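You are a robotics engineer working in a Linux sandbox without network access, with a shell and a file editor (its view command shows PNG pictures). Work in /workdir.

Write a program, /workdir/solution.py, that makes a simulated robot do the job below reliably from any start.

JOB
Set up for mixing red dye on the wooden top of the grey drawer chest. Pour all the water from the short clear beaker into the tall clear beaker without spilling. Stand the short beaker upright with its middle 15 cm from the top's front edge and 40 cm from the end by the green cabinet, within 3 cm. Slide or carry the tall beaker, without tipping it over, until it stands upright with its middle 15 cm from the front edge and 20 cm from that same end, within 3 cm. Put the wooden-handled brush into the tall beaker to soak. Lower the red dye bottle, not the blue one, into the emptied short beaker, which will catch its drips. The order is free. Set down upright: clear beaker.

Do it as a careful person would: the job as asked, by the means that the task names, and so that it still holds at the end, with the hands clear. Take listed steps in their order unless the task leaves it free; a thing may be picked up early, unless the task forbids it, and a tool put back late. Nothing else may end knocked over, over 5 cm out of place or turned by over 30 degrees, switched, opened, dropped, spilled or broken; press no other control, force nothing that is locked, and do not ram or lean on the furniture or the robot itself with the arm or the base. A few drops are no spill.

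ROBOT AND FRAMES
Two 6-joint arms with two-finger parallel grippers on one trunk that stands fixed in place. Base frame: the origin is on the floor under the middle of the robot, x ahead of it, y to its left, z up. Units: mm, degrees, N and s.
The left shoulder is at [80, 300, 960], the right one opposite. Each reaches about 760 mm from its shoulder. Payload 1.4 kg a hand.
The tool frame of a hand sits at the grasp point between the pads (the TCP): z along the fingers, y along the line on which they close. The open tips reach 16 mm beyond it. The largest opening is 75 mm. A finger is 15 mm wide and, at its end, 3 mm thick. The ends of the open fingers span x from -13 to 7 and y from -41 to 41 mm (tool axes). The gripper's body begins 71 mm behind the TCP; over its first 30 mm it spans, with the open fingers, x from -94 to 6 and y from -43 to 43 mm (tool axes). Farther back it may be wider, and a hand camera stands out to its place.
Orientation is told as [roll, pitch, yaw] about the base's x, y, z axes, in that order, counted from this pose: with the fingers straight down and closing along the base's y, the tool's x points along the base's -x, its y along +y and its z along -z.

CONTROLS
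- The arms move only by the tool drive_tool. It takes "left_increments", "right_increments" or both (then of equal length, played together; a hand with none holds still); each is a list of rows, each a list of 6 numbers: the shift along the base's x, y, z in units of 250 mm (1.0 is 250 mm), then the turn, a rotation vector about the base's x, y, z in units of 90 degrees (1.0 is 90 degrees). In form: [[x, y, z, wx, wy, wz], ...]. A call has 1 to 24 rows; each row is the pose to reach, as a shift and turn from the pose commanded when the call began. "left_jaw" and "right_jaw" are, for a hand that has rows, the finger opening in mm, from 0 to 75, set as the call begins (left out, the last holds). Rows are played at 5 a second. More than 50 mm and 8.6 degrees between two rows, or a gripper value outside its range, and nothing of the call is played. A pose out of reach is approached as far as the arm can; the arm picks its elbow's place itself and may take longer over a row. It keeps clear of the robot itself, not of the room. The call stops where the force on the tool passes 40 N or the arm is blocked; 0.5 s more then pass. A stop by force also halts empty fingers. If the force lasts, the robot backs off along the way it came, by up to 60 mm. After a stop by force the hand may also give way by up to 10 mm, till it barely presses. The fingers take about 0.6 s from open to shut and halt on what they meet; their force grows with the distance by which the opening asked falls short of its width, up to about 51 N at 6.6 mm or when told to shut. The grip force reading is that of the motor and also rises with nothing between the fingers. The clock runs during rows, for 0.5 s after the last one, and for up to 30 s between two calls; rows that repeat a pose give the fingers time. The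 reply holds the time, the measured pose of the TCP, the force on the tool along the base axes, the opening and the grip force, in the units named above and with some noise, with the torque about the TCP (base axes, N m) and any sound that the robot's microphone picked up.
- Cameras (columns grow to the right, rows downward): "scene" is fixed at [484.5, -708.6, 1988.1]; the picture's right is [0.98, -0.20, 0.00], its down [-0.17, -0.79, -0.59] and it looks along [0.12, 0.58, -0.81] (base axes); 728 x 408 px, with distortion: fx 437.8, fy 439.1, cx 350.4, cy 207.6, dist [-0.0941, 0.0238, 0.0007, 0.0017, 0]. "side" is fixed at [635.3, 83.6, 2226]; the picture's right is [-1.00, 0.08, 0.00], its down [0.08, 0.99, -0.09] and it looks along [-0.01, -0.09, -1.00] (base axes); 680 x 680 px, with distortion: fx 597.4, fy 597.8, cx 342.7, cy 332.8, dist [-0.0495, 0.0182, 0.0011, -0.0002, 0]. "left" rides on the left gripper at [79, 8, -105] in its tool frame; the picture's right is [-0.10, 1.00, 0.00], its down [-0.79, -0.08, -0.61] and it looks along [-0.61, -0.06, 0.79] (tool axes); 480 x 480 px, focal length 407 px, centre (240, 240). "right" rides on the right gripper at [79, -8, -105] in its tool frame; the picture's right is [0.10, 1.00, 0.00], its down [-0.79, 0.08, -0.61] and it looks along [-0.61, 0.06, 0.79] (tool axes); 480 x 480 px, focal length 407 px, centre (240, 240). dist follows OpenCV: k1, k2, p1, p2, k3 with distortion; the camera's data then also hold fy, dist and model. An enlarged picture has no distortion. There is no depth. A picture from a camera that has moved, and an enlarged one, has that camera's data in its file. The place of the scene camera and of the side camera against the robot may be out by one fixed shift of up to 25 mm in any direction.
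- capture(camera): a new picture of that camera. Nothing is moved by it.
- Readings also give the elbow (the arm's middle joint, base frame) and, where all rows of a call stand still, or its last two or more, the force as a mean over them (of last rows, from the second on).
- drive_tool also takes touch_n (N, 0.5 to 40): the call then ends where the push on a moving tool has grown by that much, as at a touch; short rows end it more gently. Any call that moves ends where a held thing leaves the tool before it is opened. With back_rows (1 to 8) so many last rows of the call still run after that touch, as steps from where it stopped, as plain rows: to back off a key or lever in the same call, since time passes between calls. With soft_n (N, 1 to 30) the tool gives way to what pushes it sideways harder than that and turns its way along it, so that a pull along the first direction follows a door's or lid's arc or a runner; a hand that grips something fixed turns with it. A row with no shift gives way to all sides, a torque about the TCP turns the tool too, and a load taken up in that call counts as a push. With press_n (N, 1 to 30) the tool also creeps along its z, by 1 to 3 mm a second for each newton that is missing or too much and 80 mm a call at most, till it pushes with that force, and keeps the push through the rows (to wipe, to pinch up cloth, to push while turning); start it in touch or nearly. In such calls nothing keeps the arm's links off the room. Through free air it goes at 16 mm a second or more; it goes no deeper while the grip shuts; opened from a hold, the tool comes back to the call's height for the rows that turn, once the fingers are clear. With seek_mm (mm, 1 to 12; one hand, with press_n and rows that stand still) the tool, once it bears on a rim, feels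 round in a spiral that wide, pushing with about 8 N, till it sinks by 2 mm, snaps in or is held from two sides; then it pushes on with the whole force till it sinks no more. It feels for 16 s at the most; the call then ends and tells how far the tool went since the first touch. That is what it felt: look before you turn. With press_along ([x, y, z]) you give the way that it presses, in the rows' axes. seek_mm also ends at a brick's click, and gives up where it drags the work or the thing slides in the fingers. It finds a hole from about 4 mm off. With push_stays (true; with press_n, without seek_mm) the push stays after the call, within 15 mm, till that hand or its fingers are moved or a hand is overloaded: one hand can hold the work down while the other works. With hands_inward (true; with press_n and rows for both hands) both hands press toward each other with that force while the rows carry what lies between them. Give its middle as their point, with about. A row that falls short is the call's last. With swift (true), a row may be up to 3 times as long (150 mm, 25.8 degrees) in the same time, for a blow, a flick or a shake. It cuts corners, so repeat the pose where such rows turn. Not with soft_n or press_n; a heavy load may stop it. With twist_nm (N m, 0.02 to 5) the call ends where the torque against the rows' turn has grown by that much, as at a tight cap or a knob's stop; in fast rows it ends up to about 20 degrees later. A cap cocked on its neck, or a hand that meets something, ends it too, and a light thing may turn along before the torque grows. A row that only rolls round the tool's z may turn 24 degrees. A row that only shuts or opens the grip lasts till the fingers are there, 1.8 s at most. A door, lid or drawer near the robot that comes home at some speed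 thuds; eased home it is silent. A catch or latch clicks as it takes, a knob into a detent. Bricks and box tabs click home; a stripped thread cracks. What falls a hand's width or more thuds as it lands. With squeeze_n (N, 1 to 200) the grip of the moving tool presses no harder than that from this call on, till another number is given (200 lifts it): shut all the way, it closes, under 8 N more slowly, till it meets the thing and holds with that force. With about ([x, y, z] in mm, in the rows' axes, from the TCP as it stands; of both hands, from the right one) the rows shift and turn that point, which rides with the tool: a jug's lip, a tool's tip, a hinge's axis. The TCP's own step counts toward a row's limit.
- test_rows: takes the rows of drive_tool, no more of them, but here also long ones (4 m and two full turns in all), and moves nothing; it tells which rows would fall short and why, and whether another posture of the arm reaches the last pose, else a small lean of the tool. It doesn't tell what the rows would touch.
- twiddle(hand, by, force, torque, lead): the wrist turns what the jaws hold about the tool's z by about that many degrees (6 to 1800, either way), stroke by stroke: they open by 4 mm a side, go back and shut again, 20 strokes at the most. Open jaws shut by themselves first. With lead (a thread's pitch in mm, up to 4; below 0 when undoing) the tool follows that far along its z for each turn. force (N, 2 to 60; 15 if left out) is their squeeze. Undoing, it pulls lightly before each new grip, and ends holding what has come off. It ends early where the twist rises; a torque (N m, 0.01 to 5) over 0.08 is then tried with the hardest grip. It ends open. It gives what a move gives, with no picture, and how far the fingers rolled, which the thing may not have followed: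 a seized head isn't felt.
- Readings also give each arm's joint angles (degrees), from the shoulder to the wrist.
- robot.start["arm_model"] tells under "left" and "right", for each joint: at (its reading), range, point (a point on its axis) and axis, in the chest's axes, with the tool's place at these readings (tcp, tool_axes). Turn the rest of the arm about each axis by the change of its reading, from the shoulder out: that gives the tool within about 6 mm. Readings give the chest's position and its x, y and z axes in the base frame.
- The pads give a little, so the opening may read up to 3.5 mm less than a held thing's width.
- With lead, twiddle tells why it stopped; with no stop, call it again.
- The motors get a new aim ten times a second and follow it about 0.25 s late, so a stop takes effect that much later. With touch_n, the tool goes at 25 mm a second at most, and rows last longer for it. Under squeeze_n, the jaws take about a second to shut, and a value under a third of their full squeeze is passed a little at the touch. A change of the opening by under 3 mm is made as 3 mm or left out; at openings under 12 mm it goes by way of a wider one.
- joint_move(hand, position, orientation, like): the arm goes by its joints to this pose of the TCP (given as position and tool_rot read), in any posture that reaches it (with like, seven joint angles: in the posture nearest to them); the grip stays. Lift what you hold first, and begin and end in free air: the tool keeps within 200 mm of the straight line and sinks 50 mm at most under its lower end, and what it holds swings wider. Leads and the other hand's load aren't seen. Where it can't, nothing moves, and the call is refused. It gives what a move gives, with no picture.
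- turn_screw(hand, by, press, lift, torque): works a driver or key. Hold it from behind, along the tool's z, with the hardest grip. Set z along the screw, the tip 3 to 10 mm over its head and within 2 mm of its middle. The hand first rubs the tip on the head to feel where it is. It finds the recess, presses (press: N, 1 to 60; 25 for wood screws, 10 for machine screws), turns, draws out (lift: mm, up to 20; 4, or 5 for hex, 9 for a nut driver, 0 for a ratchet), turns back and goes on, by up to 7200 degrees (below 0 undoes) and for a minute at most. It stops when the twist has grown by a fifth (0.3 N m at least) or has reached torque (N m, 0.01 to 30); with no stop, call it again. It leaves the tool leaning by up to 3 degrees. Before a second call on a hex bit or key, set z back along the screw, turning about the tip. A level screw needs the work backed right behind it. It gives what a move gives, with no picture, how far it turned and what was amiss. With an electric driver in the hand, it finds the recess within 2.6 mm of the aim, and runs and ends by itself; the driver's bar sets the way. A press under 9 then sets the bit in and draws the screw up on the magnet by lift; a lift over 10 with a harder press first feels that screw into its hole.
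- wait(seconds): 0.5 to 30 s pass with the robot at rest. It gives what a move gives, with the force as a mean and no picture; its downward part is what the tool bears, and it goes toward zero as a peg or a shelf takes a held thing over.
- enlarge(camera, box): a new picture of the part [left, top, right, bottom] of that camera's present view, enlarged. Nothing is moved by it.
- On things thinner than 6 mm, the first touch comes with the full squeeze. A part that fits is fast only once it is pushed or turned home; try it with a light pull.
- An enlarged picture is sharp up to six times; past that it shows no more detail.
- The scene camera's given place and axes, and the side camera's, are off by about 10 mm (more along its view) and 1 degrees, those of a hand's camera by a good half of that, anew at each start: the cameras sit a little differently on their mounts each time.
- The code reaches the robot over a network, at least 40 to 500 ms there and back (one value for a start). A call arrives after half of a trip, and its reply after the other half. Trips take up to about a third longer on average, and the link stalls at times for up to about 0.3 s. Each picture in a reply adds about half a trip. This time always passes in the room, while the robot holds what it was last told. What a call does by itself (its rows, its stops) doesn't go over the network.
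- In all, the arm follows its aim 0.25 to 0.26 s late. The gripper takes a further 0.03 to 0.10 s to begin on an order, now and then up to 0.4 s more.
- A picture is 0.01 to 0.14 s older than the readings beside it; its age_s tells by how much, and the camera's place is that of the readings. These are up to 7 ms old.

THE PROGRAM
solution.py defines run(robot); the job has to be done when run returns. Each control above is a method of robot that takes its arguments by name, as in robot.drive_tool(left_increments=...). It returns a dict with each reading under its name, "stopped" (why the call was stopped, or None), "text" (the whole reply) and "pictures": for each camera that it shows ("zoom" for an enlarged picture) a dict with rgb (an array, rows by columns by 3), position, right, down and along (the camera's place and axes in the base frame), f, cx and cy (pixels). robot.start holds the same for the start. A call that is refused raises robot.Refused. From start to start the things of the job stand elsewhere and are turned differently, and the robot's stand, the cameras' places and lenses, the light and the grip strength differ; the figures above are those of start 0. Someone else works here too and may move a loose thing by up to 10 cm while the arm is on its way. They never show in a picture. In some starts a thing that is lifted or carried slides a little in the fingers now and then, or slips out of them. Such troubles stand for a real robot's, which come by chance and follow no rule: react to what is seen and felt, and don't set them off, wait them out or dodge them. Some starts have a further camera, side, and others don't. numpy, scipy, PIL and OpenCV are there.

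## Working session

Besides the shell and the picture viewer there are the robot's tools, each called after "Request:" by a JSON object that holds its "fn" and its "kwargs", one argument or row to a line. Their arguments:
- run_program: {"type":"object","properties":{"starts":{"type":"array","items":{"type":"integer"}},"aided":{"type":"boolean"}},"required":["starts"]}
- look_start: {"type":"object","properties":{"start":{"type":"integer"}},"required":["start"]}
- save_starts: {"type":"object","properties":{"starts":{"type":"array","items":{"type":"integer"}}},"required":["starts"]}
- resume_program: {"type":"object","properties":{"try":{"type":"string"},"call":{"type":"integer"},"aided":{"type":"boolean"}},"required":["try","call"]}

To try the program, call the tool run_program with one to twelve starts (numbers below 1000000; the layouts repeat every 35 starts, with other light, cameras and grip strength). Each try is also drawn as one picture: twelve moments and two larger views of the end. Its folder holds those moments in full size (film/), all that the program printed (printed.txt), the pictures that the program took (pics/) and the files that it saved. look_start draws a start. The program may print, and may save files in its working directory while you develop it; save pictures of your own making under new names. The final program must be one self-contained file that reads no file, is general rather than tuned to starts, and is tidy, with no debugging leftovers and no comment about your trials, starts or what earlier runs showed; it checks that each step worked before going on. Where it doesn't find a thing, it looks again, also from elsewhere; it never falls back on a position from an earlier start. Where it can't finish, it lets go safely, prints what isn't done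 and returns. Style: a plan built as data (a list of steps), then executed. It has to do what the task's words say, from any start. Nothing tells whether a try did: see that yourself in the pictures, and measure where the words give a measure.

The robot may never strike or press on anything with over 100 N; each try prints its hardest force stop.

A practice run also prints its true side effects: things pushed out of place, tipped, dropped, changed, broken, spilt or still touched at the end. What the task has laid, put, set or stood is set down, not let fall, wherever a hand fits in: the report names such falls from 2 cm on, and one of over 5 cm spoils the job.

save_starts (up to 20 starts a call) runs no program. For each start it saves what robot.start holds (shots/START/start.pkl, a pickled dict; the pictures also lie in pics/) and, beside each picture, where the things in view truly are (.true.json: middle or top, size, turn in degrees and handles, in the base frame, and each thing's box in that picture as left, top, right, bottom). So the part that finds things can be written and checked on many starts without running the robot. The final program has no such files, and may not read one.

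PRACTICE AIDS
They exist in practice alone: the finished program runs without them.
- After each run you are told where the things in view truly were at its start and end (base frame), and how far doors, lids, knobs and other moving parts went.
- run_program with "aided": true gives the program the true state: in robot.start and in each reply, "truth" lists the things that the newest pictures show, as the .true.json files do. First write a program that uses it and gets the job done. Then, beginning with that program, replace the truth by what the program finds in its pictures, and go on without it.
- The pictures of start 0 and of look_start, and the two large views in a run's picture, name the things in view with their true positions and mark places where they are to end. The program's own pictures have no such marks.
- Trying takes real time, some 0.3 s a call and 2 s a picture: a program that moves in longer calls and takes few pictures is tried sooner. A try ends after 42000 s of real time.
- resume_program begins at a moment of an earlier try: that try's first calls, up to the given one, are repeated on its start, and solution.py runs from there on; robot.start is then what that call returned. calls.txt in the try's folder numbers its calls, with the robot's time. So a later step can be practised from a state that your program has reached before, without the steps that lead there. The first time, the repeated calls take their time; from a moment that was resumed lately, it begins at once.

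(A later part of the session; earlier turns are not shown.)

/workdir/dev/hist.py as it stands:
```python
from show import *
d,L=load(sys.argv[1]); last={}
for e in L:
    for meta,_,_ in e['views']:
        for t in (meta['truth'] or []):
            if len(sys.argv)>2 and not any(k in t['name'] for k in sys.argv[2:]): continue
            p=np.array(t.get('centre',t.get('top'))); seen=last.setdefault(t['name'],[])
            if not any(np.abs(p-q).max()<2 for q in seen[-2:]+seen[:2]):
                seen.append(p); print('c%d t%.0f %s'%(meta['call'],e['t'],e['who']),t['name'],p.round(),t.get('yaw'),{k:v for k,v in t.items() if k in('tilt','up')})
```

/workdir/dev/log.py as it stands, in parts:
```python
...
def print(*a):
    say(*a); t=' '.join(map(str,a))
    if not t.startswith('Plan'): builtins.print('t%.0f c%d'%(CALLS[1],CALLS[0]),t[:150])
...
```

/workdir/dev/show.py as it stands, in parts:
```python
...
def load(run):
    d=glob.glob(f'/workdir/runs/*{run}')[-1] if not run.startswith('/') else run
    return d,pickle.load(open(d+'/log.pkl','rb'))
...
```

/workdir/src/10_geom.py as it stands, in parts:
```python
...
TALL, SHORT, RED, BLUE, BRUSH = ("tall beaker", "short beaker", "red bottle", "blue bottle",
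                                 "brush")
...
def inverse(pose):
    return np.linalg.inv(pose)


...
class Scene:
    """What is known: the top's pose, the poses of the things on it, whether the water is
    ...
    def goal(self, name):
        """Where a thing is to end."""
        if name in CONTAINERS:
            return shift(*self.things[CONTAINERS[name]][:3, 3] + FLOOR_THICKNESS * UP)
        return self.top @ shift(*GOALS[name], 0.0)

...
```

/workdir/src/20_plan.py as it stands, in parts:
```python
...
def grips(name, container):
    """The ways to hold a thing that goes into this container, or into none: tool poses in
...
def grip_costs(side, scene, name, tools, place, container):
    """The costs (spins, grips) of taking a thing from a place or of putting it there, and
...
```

Request:
{"fn": "run_program", "kwargs": {
  "starts": [5,9,27,29],
  "aided": true
}}

```text
start 5: the program ran to its end; ended at 798 s after 405 calls; force stops 0; side effects: none; picture: runs/015_start5/film.png
truly, at the start (base frame, mm): rinse beaker middle [604.0, -28.0, 970.0], turned -155.0 degrees; measuring beaker middle [601.0, -157.0, 995.0], turned 99.0 degrees; pattern chest top top [712.0, -152.0, 920.0], turned -84.0 degrees; cement brush middle [440.0, 53.0, 928.0], turned -163.0 degrees; dye bottle middle [753.0, 241.0, 985.0], turned -147.0 degrees; counter pattern middle [591.0, -429.0, 921.0], turned -84.0 degrees; pattern chest size thirty-five drawer middle [605.0, -162.0, 799.0], slid to 0.0 (shut 0.0, open 437.0); pattern chest size thirty-six drawer middle [605.0, -162.0, 692.0], slid to 0.0 (shut 0.0, open 437.0); pattern chest size thirty-seven drawer middle [605.0, -162.0, 585.0], slid to 0.0 (shut 0.0, open 437.0)
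truly, at the end (base frame, mm): rinse beaker middle [537.0, -42.0, 970.0], turned 177.0 degrees; measuring beaker middle [480.0, 145.0, 995.0], turned 99.0 degrees; pattern chest top top [712.0, -152.0, 920.0], turned -84.0 degrees; cement brush middle [479.0, 165.0, 1016.0], turned -94.0 degrees; dye bottle middle [542.0, -41.0, 989.0], turned -176.0 degrees; counter pattern middle [591.0, -429.0, 921.0], turned -84.0 degrees; pattern chest size thirty-five drawer middle [605.0, -162.0, 799.0], slid to 0.0 (shut 0.0, open 437.0)
truly, parts that move: pattern chest size thirty-five drawer slides from 0 (shut) to 437 (open) mm: 0 at the start, 0 to 0 on the way, 0 at the end; pattern chest size thirty-six drawer slides from 0 (shut) to 437 (open) mm: 0 at the start, 0 to 0 on the way, 0 at the end; pattern chest size thirty-seven drawer slides from 0 (shut) to 437 (open) mm: 0 at the start, 0 to 0 on the way, 0 at the end
t124 c65 Setback: stopped in row 6 (right hand): the held thing left the tool; the commanded pose is now the measured one
t409 c223 Setback: no way to put the brush into the tall beaker with this grip
t468 c257 Setback: no way to put the brush into the tall beaker with this grip
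t588 c319 Setback: the left arm finds no free way
t610 c328 Setback: the left arm finds no free way
t632 c337 Setback: the left arm finds no free way
t654 c346 Setback: the left arm finds no free way
t676 c355 Setback: the left arm finds no free way
t697 c364 Setback: the left arm finds no free way
t719 c373 Setback: the left arm finds no free way
t741 c382 Setback: the left arm finds no free way
t763 c391 Setback: the left arm finds no free way
t785 c400 Setback: the left arm finds no free way
t797 c405 Not done: stand the tall beaker at its place
t797 c405 END {'tall ': [212.0, 117.0], 'short': [403.0, 157.0], 'red b': [404.0, 161.0], 'blue ': [54.0, 431.0], 'brush': [212.0, 117.0]} [405, 797.0]

start 9: the program ran to its end; ended at 118 s after 59 calls; force stops 0; side effects: none; picture: runs/015_start9/film.png
truly, at the start (base frame, mm): rinse beaker middle [551.0, 476.0, 970.0], turned -20.0 degrees; measuring beaker middle [754.0, 309.0, 995.0], turned -158.0 degrees; pattern chest top top [672.0, 436.0, 920.0], turned -44.0 degrees; cement brush middle [542.0, 269.0, 928.0], turned -95.0 degrees; dye bottle middle [554.0, 674.0, 985.0], turned -158.0 degrees; dye bottle middle [506.0, 748.0, 985.0], turned 136.0 degrees; pattern chest size thirty-five drawer middle [597.0, 358.0, 799.0], slid to 0.0 (shut 0.0, open 437.0)
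truly, at the end (base frame, mm): rinse beaker middle [551.0, 476.0, 970.0], turned -20.0 degrees; measuring beaker middle [754.0, 309.0, 995.0], turned -158.0 degrees; pattern chest top top [672.0, 436.0, 920.0], turned -44.0 degrees; cement brush middle [568.0, 220.0, 928.0], turned -70.0 degrees; dye bottle middle [554.0, 674.0, 985.0], turned -158.0 degrees; pattern chest size thirty-five drawer middle [597.0, 358.0, 799.0], slid to 0.0 (shut 0.0, open 437.0); pattern chest size thirty-six drawer middle [597.0, 358.0, 692.0], slid to 0.0 (shut 0.0, open 437.0)
truly, parts that move: pattern chest size thirty-five drawer slides from 0 (shut) to 437 (open) mm: 0 at the start, 0 to 0 on the way, 0 at the end; pattern chest size thirty-six drawer slides from 0 (shut) to 437 (open) mm: 0 at the start, 0 to 0 on the way, 0 at the end; pattern chest size thirty-seven drawer slides from 0 (shut) to 437 (open) mm: 0 at the start, 0 to 0 on the way, 0 at the end
t55 c30 Setback: the left arm finds no free way
t104 c54 Setback: no way to stand the tall beaker at its place
t117 c59 Not done: stand the tall beaker at its place; pour the water and stand the short beaker at its place; put the red bottle into the short beaker; put th
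t117 c59 END {'short': [418.0, 265.0], 'tall ': [681.0, 286.0], 'red b': [281.0, 410.0], 'blue ': [195.0, 430.0], 'brush': [692.0, 51.0]} [59, 117.0]

start 27: the program ran to its end; ended at 666 s after 325 calls; force stops 0; side effects: none; picture: runs/015_start27/film.png
truly, at the start (base frame, mm): rinse beaker middle [574.0, -128.0, 970.0], turned 13.0 degrees; measuring beaker middle [576.0, -306.0, 995.0], turned 91.0 degrees; pattern chest top top [681.0, -155.0, 920.0], turned -91.0 degrees; cement brush middle [388.0, -75.0, 928.0], turned -102.0 degrees; dye bottle middle [665.0, 121.0, 985.0], turned -112.0 degrees; pattern chest size thirty-five drawer middle [573.0, -154.0, 799.0], slid to 0.0 (shut 0.0, open 437.0); pattern chest size thirty-six drawer middle [573.0, -154.0, 692.0], slid to 0.0 (shut 0.0, open 437.0); counter pattern middle [529.0, -529.0, 921.0], turned -91.0 degrees; vamp pattern middle [622.0, 32.0, 780.0], turned -98.0 degrees; pattern chest size thirty-seven drawer middle [573.0, -154.0, 585.0], slid to 0.0 (shut 0.0, open 437.0)
truly, at the end (base frame, mm): rinse beaker middle [508.0, -22.0, 970.0], turned 5.0 degrees; measuring beaker middle [488.0, 156.0, 995.0], turned 103.0 degrees; pattern chest top top [681.0, -155.0, 920.0], turned -91.0 degrees; cement brush middle [498.0, 166.0, 1014.0], turned -135.0 degrees; dye bottle middle [510.0, -23.0, 989.0], turned -132.0 degrees; counter pattern middle [529.0, -529.0, 921.0], turned -91.0 degrees; pattern chest size thirty-five drawer middle [573.0, -154.0, 799.0], slid to 0.0 (shut 0.0, open 437.0)
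truly, parts that move: pattern chest size thirty-five drawer slides from 0 (shut) to 437 (open) mm: 0 at the start, 0 to 0 on the way, 0 at the end; pattern chest size thirty-six drawer slides from 0 (shut) to 437 (open) mm: 0 at the start, 0 to 0 on the way, 0 at the end; pattern chest size thirty-seven drawer slides from 0 (shut) to 437 (open) mm: 0 at the start, 0 to 0 on the way, 0 at the end
t268 c145 Setback: the hand's camera does not see the brush where it stood
t415 c221 Setback: the left arm finds no free way
t435 c230 Setback: the left arm finds no free way
t457 c239 Setback: the left arm finds no free way
t478 c248 Setback: the left arm finds no free way
t501 c257 Setback: the left arm finds no free way
t523 c266 Setback: the left arm finds no free way
t546 c275 Setback: the left arm finds no free way
t568 c284 Setback: the left arm finds no free way
t590 c293 Setback: the left arm finds no free way
t611 c302 Setback: the left arm finds no free way
t633 c311 Setback: the left arm finds no free way
t655 c320 Setback: the left arm finds no free way
t666 c325 Not done: stand the tall beaker at its place
t666 c325 END {'tall ': [219.0, 125.0], 'short': [397.0, 147.0], 'red b': [397.0, 148.0], 'blue ': [163.0, 432.0], 'brush': [219.0, 125.0]} [325, 665.7]

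start 29: the program ran to its end; ended at 713 s after 447 calls; force stops 0; side effects: none; picture: runs/015_start29/film.png
truly, at the start (base frame, mm): rinse beaker middle [629.0, -130.0, 970.0], turned -91.0 degrees; measuring beaker middle [676.0, -282.0, 995.0], turned 93.0 degrees; pattern chest top top [692.0, -182.0, 920.0], turned -88.0 degrees; cement brush middle [426.0, -22.0, 928.0], turned -99.0 degrees; dye bottle middle [617.0, -16.0, 985.0], turned 86.0 degrees; pattern chest size thirty-five drawer middle [584.0, -186.0, 799.0], slid to 0.0 (shut 0.0, open 437.0); pattern chest size thirty-six drawer middle [584.0, -186.0, 692.0], slid to 0.0 (shut 0.0, open 437.0); counter pattern middle [556.0, -564.0, 921.0], turned -88.0 degrees; pattern chest size thirty-seven drawer middle [584.0, -186.0, 585.0], slid to 0.0 (shut 0.0, open 437.0)
truly, at the end (base frame, mm): rinse beaker middle [506.0, -68.0, 970.0], turned -84.0 degrees; measuring beaker middle [525.0, 156.0, 995.0], turned 85.0 degrees; pattern chest top top [692.0, -182.0, 920.0], turned -88.0 degrees; cement brush middle [471.0, 96.0, 1010.0], turned -133.0 degrees; dye bottle middle [509.0, -72.0, 989.0], turned 79.0 degrees; pattern chest size thirty-five drawer middle [584.0, -186.0, 799.0], slid to 0.0 (shut 0.0, open 437.0); counter pattern middle [556.0, -564.0, 921.0], turned -88.0 degrees; pattern chest size thirty-six drawer middle [584.0, -186.0, 692.0], slid to 0.0 (shut 0.0, open 437.0)
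truly, parts that move: pattern chest size thirty-five drawer slides from 0 (shut) to 437 (open) mm: 0 at the start, 0 to 0 on the way, 0 at the end; pattern chest size thirty-six drawer slides from 0 (shut) to 437 (open) mm: 0 at the start, 0 to 0 on the way, 0 at the end; pattern chest size thirty-seven drawer slides from 0 (shut) to 437 (open) mm: 0 at the start, 0 to 0 on the way, 0 at the end
t191 c110 Setback: the tall beaker did not end at its place
t356 c212 Setback: no way to put the red bottle into the short beaker with this grip
t401 c241 Setback: stopped in row 8 (left hand): the held thing left the tool; the commanded pose is now the measured one
t432 c261 Setback: stopped in row 8 (left hand): the held thing left the tool; the commanded pose is now the measured one
t460 c281 Setback: no way to put the red bottle into the short beaker with this grip
t508 c315 Setback: no way to put the red bottle into the short beaker with this grip
t558 c350 Setback: no way to put the red bottle into the short beaker with this grip
t708 c445 Setback: the brush did not end at its place
t708 c447 Not done: stand the tall beaker at its place; put the brush into the tall beaker
t708 c447 END {'tall ': [182.0, 165.0], 'short': [407.0, 139.0], 'red b': [411.0, 140.0], 'blue ': [165.0, 431.0], 'brush': [270.0, 82.0]} [447, 708.4]
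```

```bash
cd /workdir; f(){ grep -v "^      \|handle" runs/015_start$1/log.txt | awk '/^== put the brush/{b=""} {b=b"\n"$0} END{print b}' | head -n $2 | cut -c1-135; }; f 27 20; f 29 22; cd dev; export OMP_NUM_THREADS=1 OPENBLAS_NUM_THREADS=1; python3 hist.py 015_start27 measuring brush; ls ../runs/015_start29/film
```

```text
== put the brush into the tall beaker: right pitch 100 cost 14
  settle right t352 c189 [478, -284, 967] err [1, 1, 1, 0, 0, 0] lead [4, -3, 10, 0, 2, 0] w 44.1
    120 sight brush m 0.88/0.11 [-1.1, -4.5, 4.4, -0.7, -0.2, 0.1]
  settle right t358 c193 [478, -293, 938] err [0, 1, 1, 0, 0, 0] lead [1, -6, 8, -1, 3, 0] w 44.0
  set_jaw right t360 c194 [483, -293, 937] err [4, 1, 1, 0, -1, 0] lead [0, 0, 0, 0, 0, 0] w 17.1
  settle right t362 c195 [476, -295, 969] err [-3, -1, -2, 0, 0, 0] lead [0, 0, 0, 0, 0, 0] w 17.1
    121 check_hold brush m 0.46/0.08 [-0.1, -1.2, -3.8, -2.6, 2.8, 0.4]
  hold: lean 90.4 w 17.1 tcp in thing [ -9.2   0.2 164.8] err [-3, -1, -2, 0, 0, 0]
  settle right t376 c201 [506, 177, 1252] err [0, 0, 3, 0, 0, 0] lead [5, 5, 6, 0, -1, 1] w 17.1
    122 check_hold brush m 0.72/0.10 [14.8, 16.3, 4.7, 8.0, -7.6, 1.6]
  hold: lean 11.4 w 17.1 tcp in thing [-18.    0.4 165.1] err [0, 0, 3, 0, 0, 0]
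    123 check_load brush m 0.14/1.28 [-10.0, -10.8, 0.6, -0.2, 1.0, -0.2]
  settle right t380 c205 [503, 172, 1246] err [2, 1, 0, 0, 0, 0] lead [5, 5, 6, 0, -1, 1] w 17.1
  settle right t388 c208 [488, 153, 1104] err [0, -1, -2, 0, 0, 0] lead [0, 1, 9, 0, 0, 1] w 17.1
  unload right t391 c210 [487, 152, 1098] err [0, -1, 1, 1, -1, -1] lead [0, 0, 0, 0, 0, 0] w 17.1
  set_jaw right t393 c211 [487, 152, 1098] err [0, -2, 1, 1, -1, -1] lead [0, 0, 0, 0, 0, 0] w 44.0
Plan: stand the tall beaker at its place
== stand the tall beaker at its place: left pitch 37 cost 34
    140 sight tall beaker m 0.72/0.58 [4.6, -3.0, -1.1, 0.2, 0.9, 0.0]

== put the brush into the tall beaker: right pitch 95 cost 13
  settle right t657 c413 [494, -267, 966] err [0, 0, -1, 0, 0, 0] lead [-4, -1, 7, -1, 0, 0] w 44.2
    285 sight brush m 0.80/0.10 [-3.5, 4.6, 1.2, 1.5, -0.3, -2.1]
  settle right t664 c419 [496, -264, 938] err [0, -1, 3, 0, 0, 0] lead [-2, 2, -4, 1, 1, 0] w 44.2
  set_jaw right t665 c420 [493, -262, 937] err [-3, 1, 2, 0, 1, 0] lead [0, 0, 0, 0, 0, 0] w 17.2
  settle right t668 c422 [496, -261, 969] err [0, 2, -1, 1, 0, 0] lead [-1, -3, 7, -1, 0, 0] w 17.2
    286 check_hold brush m 0.70/0.07 [-3.2, 4.3, -17.2, 8.9, -0.7, -2.9]
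  hold: lean 82.1 w 17.2 tcp in thing [-13.8  -1.3 166.7] err [0, 2, -1, 1, 0, 0]
  settle right t683 c427 [509, 124, 1249] err [1, 0, -2, 0, 0, 0] lead [-3, -9, 19, 0, 0, -2] w 16.9
    287 check_hold brush m 0.66/0.11 [22.9, 13.6, 8.7, 6.9, -12.8, 1.8]
  hold: lean 14.3 w 16.9 tcp in thing [-23.1  -0.2 165.8] err [1, 0, -2, 0, 0, 0]
    288 check_load brush m 0.14/1.94 [-2.4, -14.2, -0.3, -3.4, -1.7, -0.8]
   !! [431, 685.9] None ['right hand out of reach, approached as far as the arm can: row 3 (row 3: the arm is stretched; short by 1.0 m
   !! [432, 686.6] None ['right hand out of reach, approached as far as the arm can: row 1 (row 1: the arm is stretched; short by 15.0 
   !! [433, 687.6] None ['right hand out of reach, approached as far as the arm can: row 1 (row 1: the arm is stretched; short by 5.0 m
   !! [434, 688.4] None ['right hand out of reach, approached as far as the arm can: row 1 (row 1: the arm is stretched; short by 6.0 m
   !! [435, 689.1] None ['right hand out of reach, approached as far as the arm can: row 1 (row 1: the arm is stretched; short by 3.0 m
   !! [436, 689.9] None ['right hand out of reach, approached as far as the arm can: row 1 (row 1: the arm is stretched; short by 2.0 m
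  settle right t690 c436 [502, 118, 1245] err [0, 0, 0, 0, 0, 0] lead [-3, -9, 19, 0, 0, -2] w 16.9
  settle right t696 c438 [483, 101, 1109] err [-1, -2, 2, 0, 0, 0] lead [-3, -9, 19, 0, 0, -2] w 16.9
  unload right t700 c440 [483, 110, 1092] err [0, 3, 0, 1, -1, 1] lead [0, 0, 0, 0, 0, 0] w 16.9
c2 t6 tie_to_fingers measuring beaker [ 576. -306.  995.] 91.0 {'tilt': 0}
c2 t6 tie_to_fingers cement brush [388. -75. 928.] -102.0 {'tilt': 0}
c121 t218 check_hold measuring beaker [ 592. -307. 1030.] 76.0 {'tilt': 1}
c126 t231 check_hold measuring beaker [ 517.  170. 1017.] 106.0 {'tilt': 2}
c136 t251 search measuring beaker [516. 180. 995.] 107.0 {'tilt': 0}
c145 t268 sight cement brush [ 429. -112.  928.] -100.0 {'tilt': 0}
c167 t309 check_hold cement brush [ 429. -112.  962.] -100.0 {'tilt': 5}
c172 t320 check_hold cement brush [ 452. -222.  965.] 114.0 {'tilt': 4}
c182 t338 search cement brush [ 450. -229.  928.] 114.0 {'tilt': 0}
c196 t362 check_hold cement brush [ 446. -229.  961.] 115.0 {'tilt': 1}
c202 t376 check_hold cement brush [ 511.  188. 1172.] -159.0 {'tilt': 89}
c214 t401 search measuring beaker [488. 156. 995.] 103.0 {'tilt': 0}
c214 t401 search cement brush [ 498.  166. 1014.] -135.0 {'tilt': 68}
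00_0s.png
01_39s.png
02_67s.png
03_106s.png
04_132s.png
05_172s.png
06_216s.png
07_274s.png
08_341s.png
09_473s.png
10_584s.png
11_713s.png
```

```bash
cd /workdir/dev; export OMP_NUM_THREADS=1 OPENBLAS_NUM_THREADS=1; python3 show.py 015_start27 121 122 123 015_start29 286 287 288; python3 hist.py 015_start29 brush | tail -5
```

```text
c30 t63 check_hold cement brush [ 468. -330.  964.] -114.0 {'tilt': 3}
c40 t80 search cement brush [ 467. -331.  928.] -114.0 {'tilt': 0}
c423 t668 check_hold cement brush [ 464. -326.  958.] -117.0 {'tilt': 2}
c428 t683 check_hold cement brush [ 511.  120. 1164.] -114.0 {'tilt': 80}
c444 t708 search cement brush [ 471.   96. 1010.] -133.0 {'tilt': 69}
```

View /workdir/v/show.png

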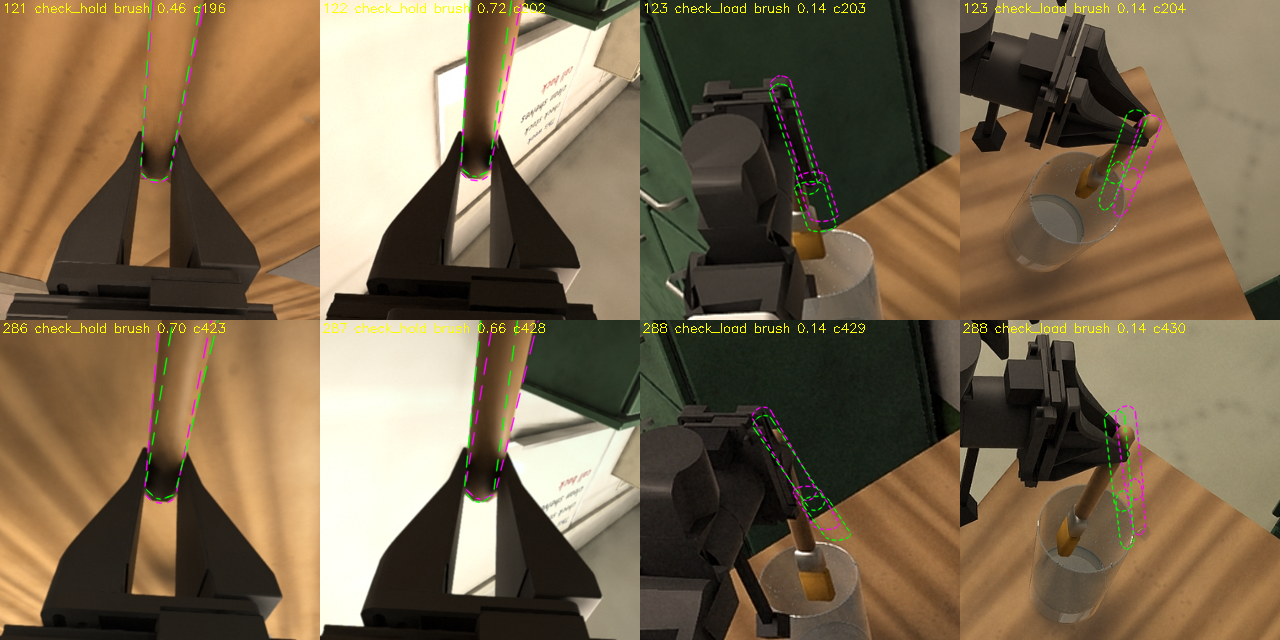

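```bash
cd /workdir; g(){ grep -v "^      \|handle" runs/015_start$1/log.txt; }; g 29 | grep -B22 -m1 "did not end" | cut -c1-125; g 29 | grep -B7 -m1 "no way to put the red" | cut -c1-125; g 29 | grep -B4  "^   !!.*left the tool" | cut -c1-125; echo; g 5 | grep -B7  "^   !!.*left the tool" | cut -c1-125; echo; g 9 | tail -n +7 | grep -v "settle\|check_" | cut -c1-125;  cd dev; export OMP_NUM_THREADS=1 OPENBLAS_NUM_THREADS=1; python3 hist.py 015_start29 measuring rinse | head -24
```

```text
  unload left t125 c70 [451, 250, 1047] err [0, 0, 0, 0, 0, 0] lead [0, 0, 0, 0, 0, 0] w 25.1
  set_jaw left t127 c71 [451, 250, 1047] err [0, -1, 0, 0, 0, 0] lead [0, 0, 0, 0, 0, 0] w 56.1
== stand the tall beaker at its place: right pitch 64 cost 23
    54 sight tall beaker m 0.67/0.60 [19.2, 4.9, 7.8, 0.1, -1.5, 0.0]
  realign [17.9  4.8]
== stand the tall beaker at its place: right pitch 67 cost 25
  settle right t146 c81 [682, -329, 1106] err [0, 0, 0, 0, 0, 0] lead [4, -4, 2, 0, 0, -1] w 39.6
    55 sight tall beaker m 0.77/0.22 [7.1, 2.8, 0.2, 0.4, -1.2, 0.0]
  settle right t149 c84 [696, -328, 1078] err [0, -1, 0, 0, 0, 0] lead [4, -1, -1, 0, 0, -1] w 39.6
  set_jaw right t151 c85 [697, -328, 1079] err [1, -2, 1, 0, 0, -1] lead [0, 0, 0, 0, 0, 0] w 3.9
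  settle right t154 c87 [697, -327, 1110] err [0, -1, -2, 0, 1, 0] lead [0, 2, 12, 0, -1, 1] w 3.9
    56 check_hold tall beaker m 0.69/0.25 [10.2, 6.3, 1.0, 2.5, 2.0, -3.9]
  hold: lean 3.0 w 3.9 tcp in thing [ -9.5 -50.2 151.1] err [0, -1, -2, 0, 1, 0]
  settle right t167 c93 [552, 100, 1104] err [0, 1, -3, 0, 0, 1] lead [-5, 3, 29, 2, -3, 1] w 3.9
    57 check_hold tall beaker m 0.70/0.25 [-1.4, -2.9, -1.1, 0.9, 0.4, 0.2]
  hold: lean 0.7 w 3.9 tcp in thing [ -6.1 -47.7 153.1] err [0, 1, -3, 0, 0, 1]
    58 check_load tall beaker m 0.47/1.15 [17.0, -12.1, -0.2, -2.4, 1.9, 0.7]
  realign [-19.6   8.9]
  settle right t173 c98 [532, 112, 1105] err [-1, 0, 1, 0, 0, 0] lead [-5, 2, 26, 2, -3, 0] w 3.9
  settle right t179 c103 [533, 113, 1086] err [0, 1, 3, 1, -1, 0] lead [-5, 0, 15, 0, -1, 1] w 3.9
  unload right t182 c105 [538, 116, 1086] err [0, 0, 1, 0, 0, 0] lead [0, 0, 0, 0, 0, 0] w 3.9
  set_jaw right t184 c106 [540, 115, 1086] err [2, -1, 1, 1, 0, 0] lead [0, 0, 0, 0, 0, 0] w 39.9
Setback: the tall beaker did not end at its place
  settle left t347 c204 [420, 252, 1050] err [0, 0, 0, 0, 0, 0] lead [1, -1, -7, 0, 1, 0] w 56.2
    128 sight red bottle m 0.92/0.65 [0.7, 0.4, 2.7, 0.1, -0.3, 0.0]
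  settle left t350 c207 [451, 247, 1049] err [1, -1, 1, 0, 0, 0] lead [4, -2, 0, 0, 0, 0] w 56.2
  set_jaw left t352 c208 [451, 247, 1050] err [1, -1, 2, 0, 0, 0] lead [0, 0, 0, 0, 0, 0] w 25.1
  settle left t356 c211 [451, 247, 1081] err [1, 0, -2, 0, 1, 0] lead [4, 0, 20, -1, -4, 0] w 25.1
    129 check_hold red bottle m 0.87/0.60 [-0.6, 0.5, -1.5, -1.0, -5.4, 0.7]
  hold: lean 7.2 w 25.1 tcp in thing [  2.2  -0.3 123.8] err [1, 0, -2, 0, 1, 0]
Setback: no way to put the red bottle into the short beaker with this grip
  settle left t393 c236 [422, 256, 1050] err [0, 0, -1, 0, 0, 0] lead [-2, 1, -8, 0, 1, 0] w 56.1
    153 sight red bottle m 0.92/0.65 [-0.4, 1.8, 1.8, -0.0, -0.6, 0.0]
  settle left t396 c239 [452, 253, 1049] err [2, 0, 1, 0, 0, 0] lead [1, 1, 1, 0, 0, 0] w 56.1
  set_jaw left t398 c240 [452, 252, 1049] err [2, 0, 1, 0, 0, 0] lead [0, 0, 0, 0, 0, 0] w 25.2
   !! [241, 400.7] stopped in row 8 (left hand): the held thing left the tool; the commanded pose is now the measured one ['s
--
  settle left t421 c253 [417, 254, 1050] err [0, 0, 0, 0, 0, 0] lead [2, -1, -3, 0, 0, 0] w 56.5
    172 sight red bottle m 0.91/0.65 [1.2, 2.3, 4.0, 0.6, -1.1, 0.0]
  settle left t427 c259 [447, 252, 1048] err [0, 0, -1, 0, 0, 0] lead [-2, 0, -3, 0, 1, 0] w 56.5
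  set_jaw left t429 c260 [446, 251, 1047] err [-1, 0, -2, 0, 1, 0] lead [0, 0, 0, 0, 0, 0] w 24.8
   !! [261, 431.6] stopped in row 8 (left hand): the held thing left the tool; the commanded pose is now the measured one ['s

  settle right t107 c54 [617, -201, 1093] err [1, 0, 0, 0, 0, 0] lead [-3, -1, 23, 1, -2, 0] w 40.0
    36 sight tall beaker m 0.64/0.24 [6.3, -1.3, 3.6, 0.3, -0.0, -0.0]
  settle right t114 c60 [629, -203, 1071] err [0, -1, 3, 0, 0, 0] lead [-2, -2, 11, 0, -1, 0] w 40.0
  set_jaw right t116 c61 [629, -202, 1071] err [0, 0, 3, 0, 0, 0] lead [0, 0, 0, 0, 0, 0] w 3.5
  settle right t120 c63 [628, -203, 1100] err [-1, -1, -4, 0, 1, 0] lead [2, 1, 9, 1, -2, 0] w 3.5
    37 check_hold tall beaker m 0.72/0.29 [9.6, 7.8, 0.6, 2.2, 3.5, -7.2]
  hold: lean 6.1 w 3.5 tcp in thing [-11.8 -48.7 152.1] err [-1, -1, -4, 0, 1, 0]
   !! [65, 123.6] stopped in row 6 (right hand): the held thing left the tool; the commanded pose is now the measured one ['s

    4 find_top top m 0.78/1.00 [80.7, 441.0, 15.5, -0.3, -0.1, 46.9]
    5 find_top top m 0.77/1.00 [0.0, -0.0, -0.3, -0.0, -0.0, -0.0]
Plan: set the brush aside; stand the tall beaker at its place; pour the water and stand the short beaker at its place; put th
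== set the brush aside: left pitch 90 cost 16
    16 sight brush m 0.78/0.84 [-4.0, 0.4, -3.1, -0.6, 0.4, 0.2]
  realign [-3.9  0.4]
== set the brush aside: left pitch 90 cost 16
    17 sight brush m 0.65/0.89 [-0.5, -2.8, -1.3, 0.6, -0.5, 0.8]
  set_jaw left t50 c26 [535, 258, 937] err [-3, 1, 6, 0, 1, 0] lead [0, 0, 0, 0, 0, 0] w 17.1
  hold: lean 85.1 w 17.1 tcp in thing [-5.7 -0.4 82.9] err [0, 0, 3, 0, -1, 0]
Setback: the left arm finds no free way
  hold: lean 88.7 w 17.1 tcp in thing [-4.4 -0.4 85.4] err [1, -1, 0, 0, 0, 0]
  realign [-1.7 -9.3]
  unload left t83 c45 [566, 207, 939] err [0, 0, 1, 0, 0, 0] lead [0, 0, 0, 0, 0, 0] w 17.1
  set_jaw left t85 c46 [575, 210, 944] err [10, 3, 6, -1, -2, 0] lead [0, 0, 0, 0, 0, 0] w 43.8
Plan: stand the tall beaker at its place; pour the water and stand the short beaker at its place; put the red bottle into the
== stand the tall beaker at its place: left pitch 76 cost 44
    39 sight tall beaker m 0.76/0.61 [11.5, 8.4, -2.4, -2.5, -0.8, 0.0]
  realign [10.7 10.6]
Setback: no way to stand the tall beaker at its place
Not done: stand the tall beaker at its place; pour the water and stand the short beaker at its place; put the red bottle into
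END {'short': [418.0, 265.0], 'tall ': [681.0, 286.0], 'red b': [281.0, 410.0], 'blue ': [195.0, 430.0], 'brush': [692.0, 51.
c2 t5 tie_to_fingers rinse beaker [ 629. -130.  970.] -91.0 {'tilt': 0}
c2 t5 tie_to_fingers measuring beaker [ 676. -282.  995.] 93.0 {'tilt': 0}
c88 t154 check_hold measuring beaker [ 699. -278. 1029.] 71.0 {'tilt': 5}
c94 t167 check_hold measuring beaker [ 524.  131. 1013.] 113.0 {'tilt': 3}
c109 t191 search measuring beaker [517. 158. 995.] 107.0 {'tilt': 0}
c124 t217 check_hold measuring beaker [ 527.  158. 1033.] 96.0 {'tilt': 3}
c128 t221 check_hold measuring beaker [ 509.  139. 1022.] 98.0 {'tilt': 2}
c138 t238 search measuring beaker [508. 137. 995.] 93.0 {'tilt': 0}
c153 t262 check_hold rinse beaker [ 644. -121. 1007.] -110.0 {'tilt': 3}
c156 t267 check_hold rinse beaker [ 574.   37. 1053.] -100.0 {'tilt': 3}
c162 t275 check_hold rinse beaker [ 560.   65. 1092.] -104.0 {'tilt': 31}
c164 t279 check_hold rinse beaker [ 552.   67. 1108.] -110.0 {'tilt': 46}
c171 t290 check_hold rinse beaker [ 551.   92. 1135.] -148.0 {'tilt': 91}
c175 t298 check_hold rinse beaker [ 544.  103. 1151.] -166.0 {'tilt': 107}
c182 t312 check_hold rinse beaker [510. -59. 994.] -101.0 {'tilt': 2}
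c197 t335 search rinse beaker [508. -71. 970.] -85.0 {'tilt': 0}
c389 t616 check_hold rinse beaker [507. -69. 970.] -84.0 {'tilt': 0}
c428 t683 check_hold measuring beaker [509. 135. 995.] 91.0 {'tilt': 0}
c444 t708 search measuring beaker [525. 156. 995.] 85.0 {'tilt': 0}
```

```bash
cd /workdir; g(){ grep -v "^      \|handle" runs/015_start$1/log.txt; }; g 29 | grep "^== put the red\|^== pour" | uniq | head; grep -A8 "^Setback: stopped" runs/015_start29/log.txt | cut -c1-100 | head -10; cd dev;  export OMP_NUM_THREADS=1 OPENBLAS_NUM_THREADS=1; python3 hist.py 015_start29 dye | cut -c1-100| head -16; python3 show.py 015_start29 54 55 56 153 129 015_start5 35 36 37; python3 - <<'E'
from show import *
d,L=load('015_start29')
def scene_at(i):
    th={}
    for e in L[:i]:
        if e['who'] in('search','confirm') and e['match']>.3: th[e['name']]=L[i]['top']@inverse(e['top'])@e['pose']
    return Scene(L[i]['top'],th,True)
sc=scene_at(129); T,_=grips(RED,SHORT)
print(grip_costs('left',sc,RED,T,sc.goal(RED),SHORT)[0].min(0).round(1), grip_costs('right',sc,RED,T,sc.goal(RED),SHORT)[0].min(0).round(1))
E
```

```text
== pour the water and stand the short beaker at its place: right pitch 73 cost 31
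== pour the water and stand the short beaker at its place: right pitch 76 cost 35
== put the red bottle into the short beaker: left pitch 65 cost 13
Setback: stopped in row 8 (left hand): the held thing left the tool; the commanded pose is now the m
      154 search short 0.71/2.00 d0
      155 search tall  0.63/2.00 d0
      156 search red b 0.61/1.81 d16
      157 search blue  0.55/2.00 d0
    158 find_handle handle m 0.22/2.00 [-28.9, 21.2, -13.0, -12.4, -21.4, 0.0]
      159 search brush 0.69/2.00 d104
      160 search short 0.70/2.00 d0
      161 search tall  0.61/2.00 d0
--
c2 t5 tie_to_fingers dye bottle [617. -16. 985.] 86.0 {'tilt': 0}
c19 t44 sight dye bottle [791. 184. 985.] 92.0 {'tilt': 0}
c58 t106 check_hold dye bottle [ 616.  -16. 1017.] 86.0 {'tilt': 1}
c63 t115 check_hold dye bottle [ 448.  247. 1016.] 108.0 {'tilt': 8}
c74 t132 search dye bottle [449. 249. 985.] 107.0 {'tilt': 0}
c218 t364 check_hold dye bottle [ 444.  249. 1018.] 108.0 {'tilt': 8}
c229 t381 search dye bottle [450. 252. 985.] 109.0 {'tilt': 0}
c243 t403 search dye bottle [442. 252. 985.] 106.0 {'tilt': 0}
c263 t434 search dye bottle [426. 253. 985.] 104.0 {'tilt': 0}
c281 t460 check_hold dye bottle [ 427.  253. 1021.] 104.0 {'tilt': 0}
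c288 t469 check_hold dye bottle [ 450.  248. 1014.] 106.0 {'tilt': 9}
c300 t487 search dye bottle [450. 250. 985.] 105.0 {'tilt': 0}
c315 t508 check_hold dye bottle [ 450.  251. 1016.] 106.0 {'tilt': 1}
c322 t517 check_hold dye bottle [ 447.  250. 1016.] 107.0 {'tilt': 7}
c333 t535 search dye bottle [449. 253. 985.] 107.0 {'tilt': 0}
c350 t558 check_hold dye bottle [ 448.  253. 1018.] 107.0 {'tilt': 1}
[10000. 10000. 10000. 10000. 10000. 10000. 10000.     0.     0.     0.
     0.     0.] [1.e+04 1.e+04 1.e+04 1.e+04 2.e+00 0.e+00 0.e+00 0.e+00 0.e+00 0.e+00
 0.e+00 0.e+00]
```

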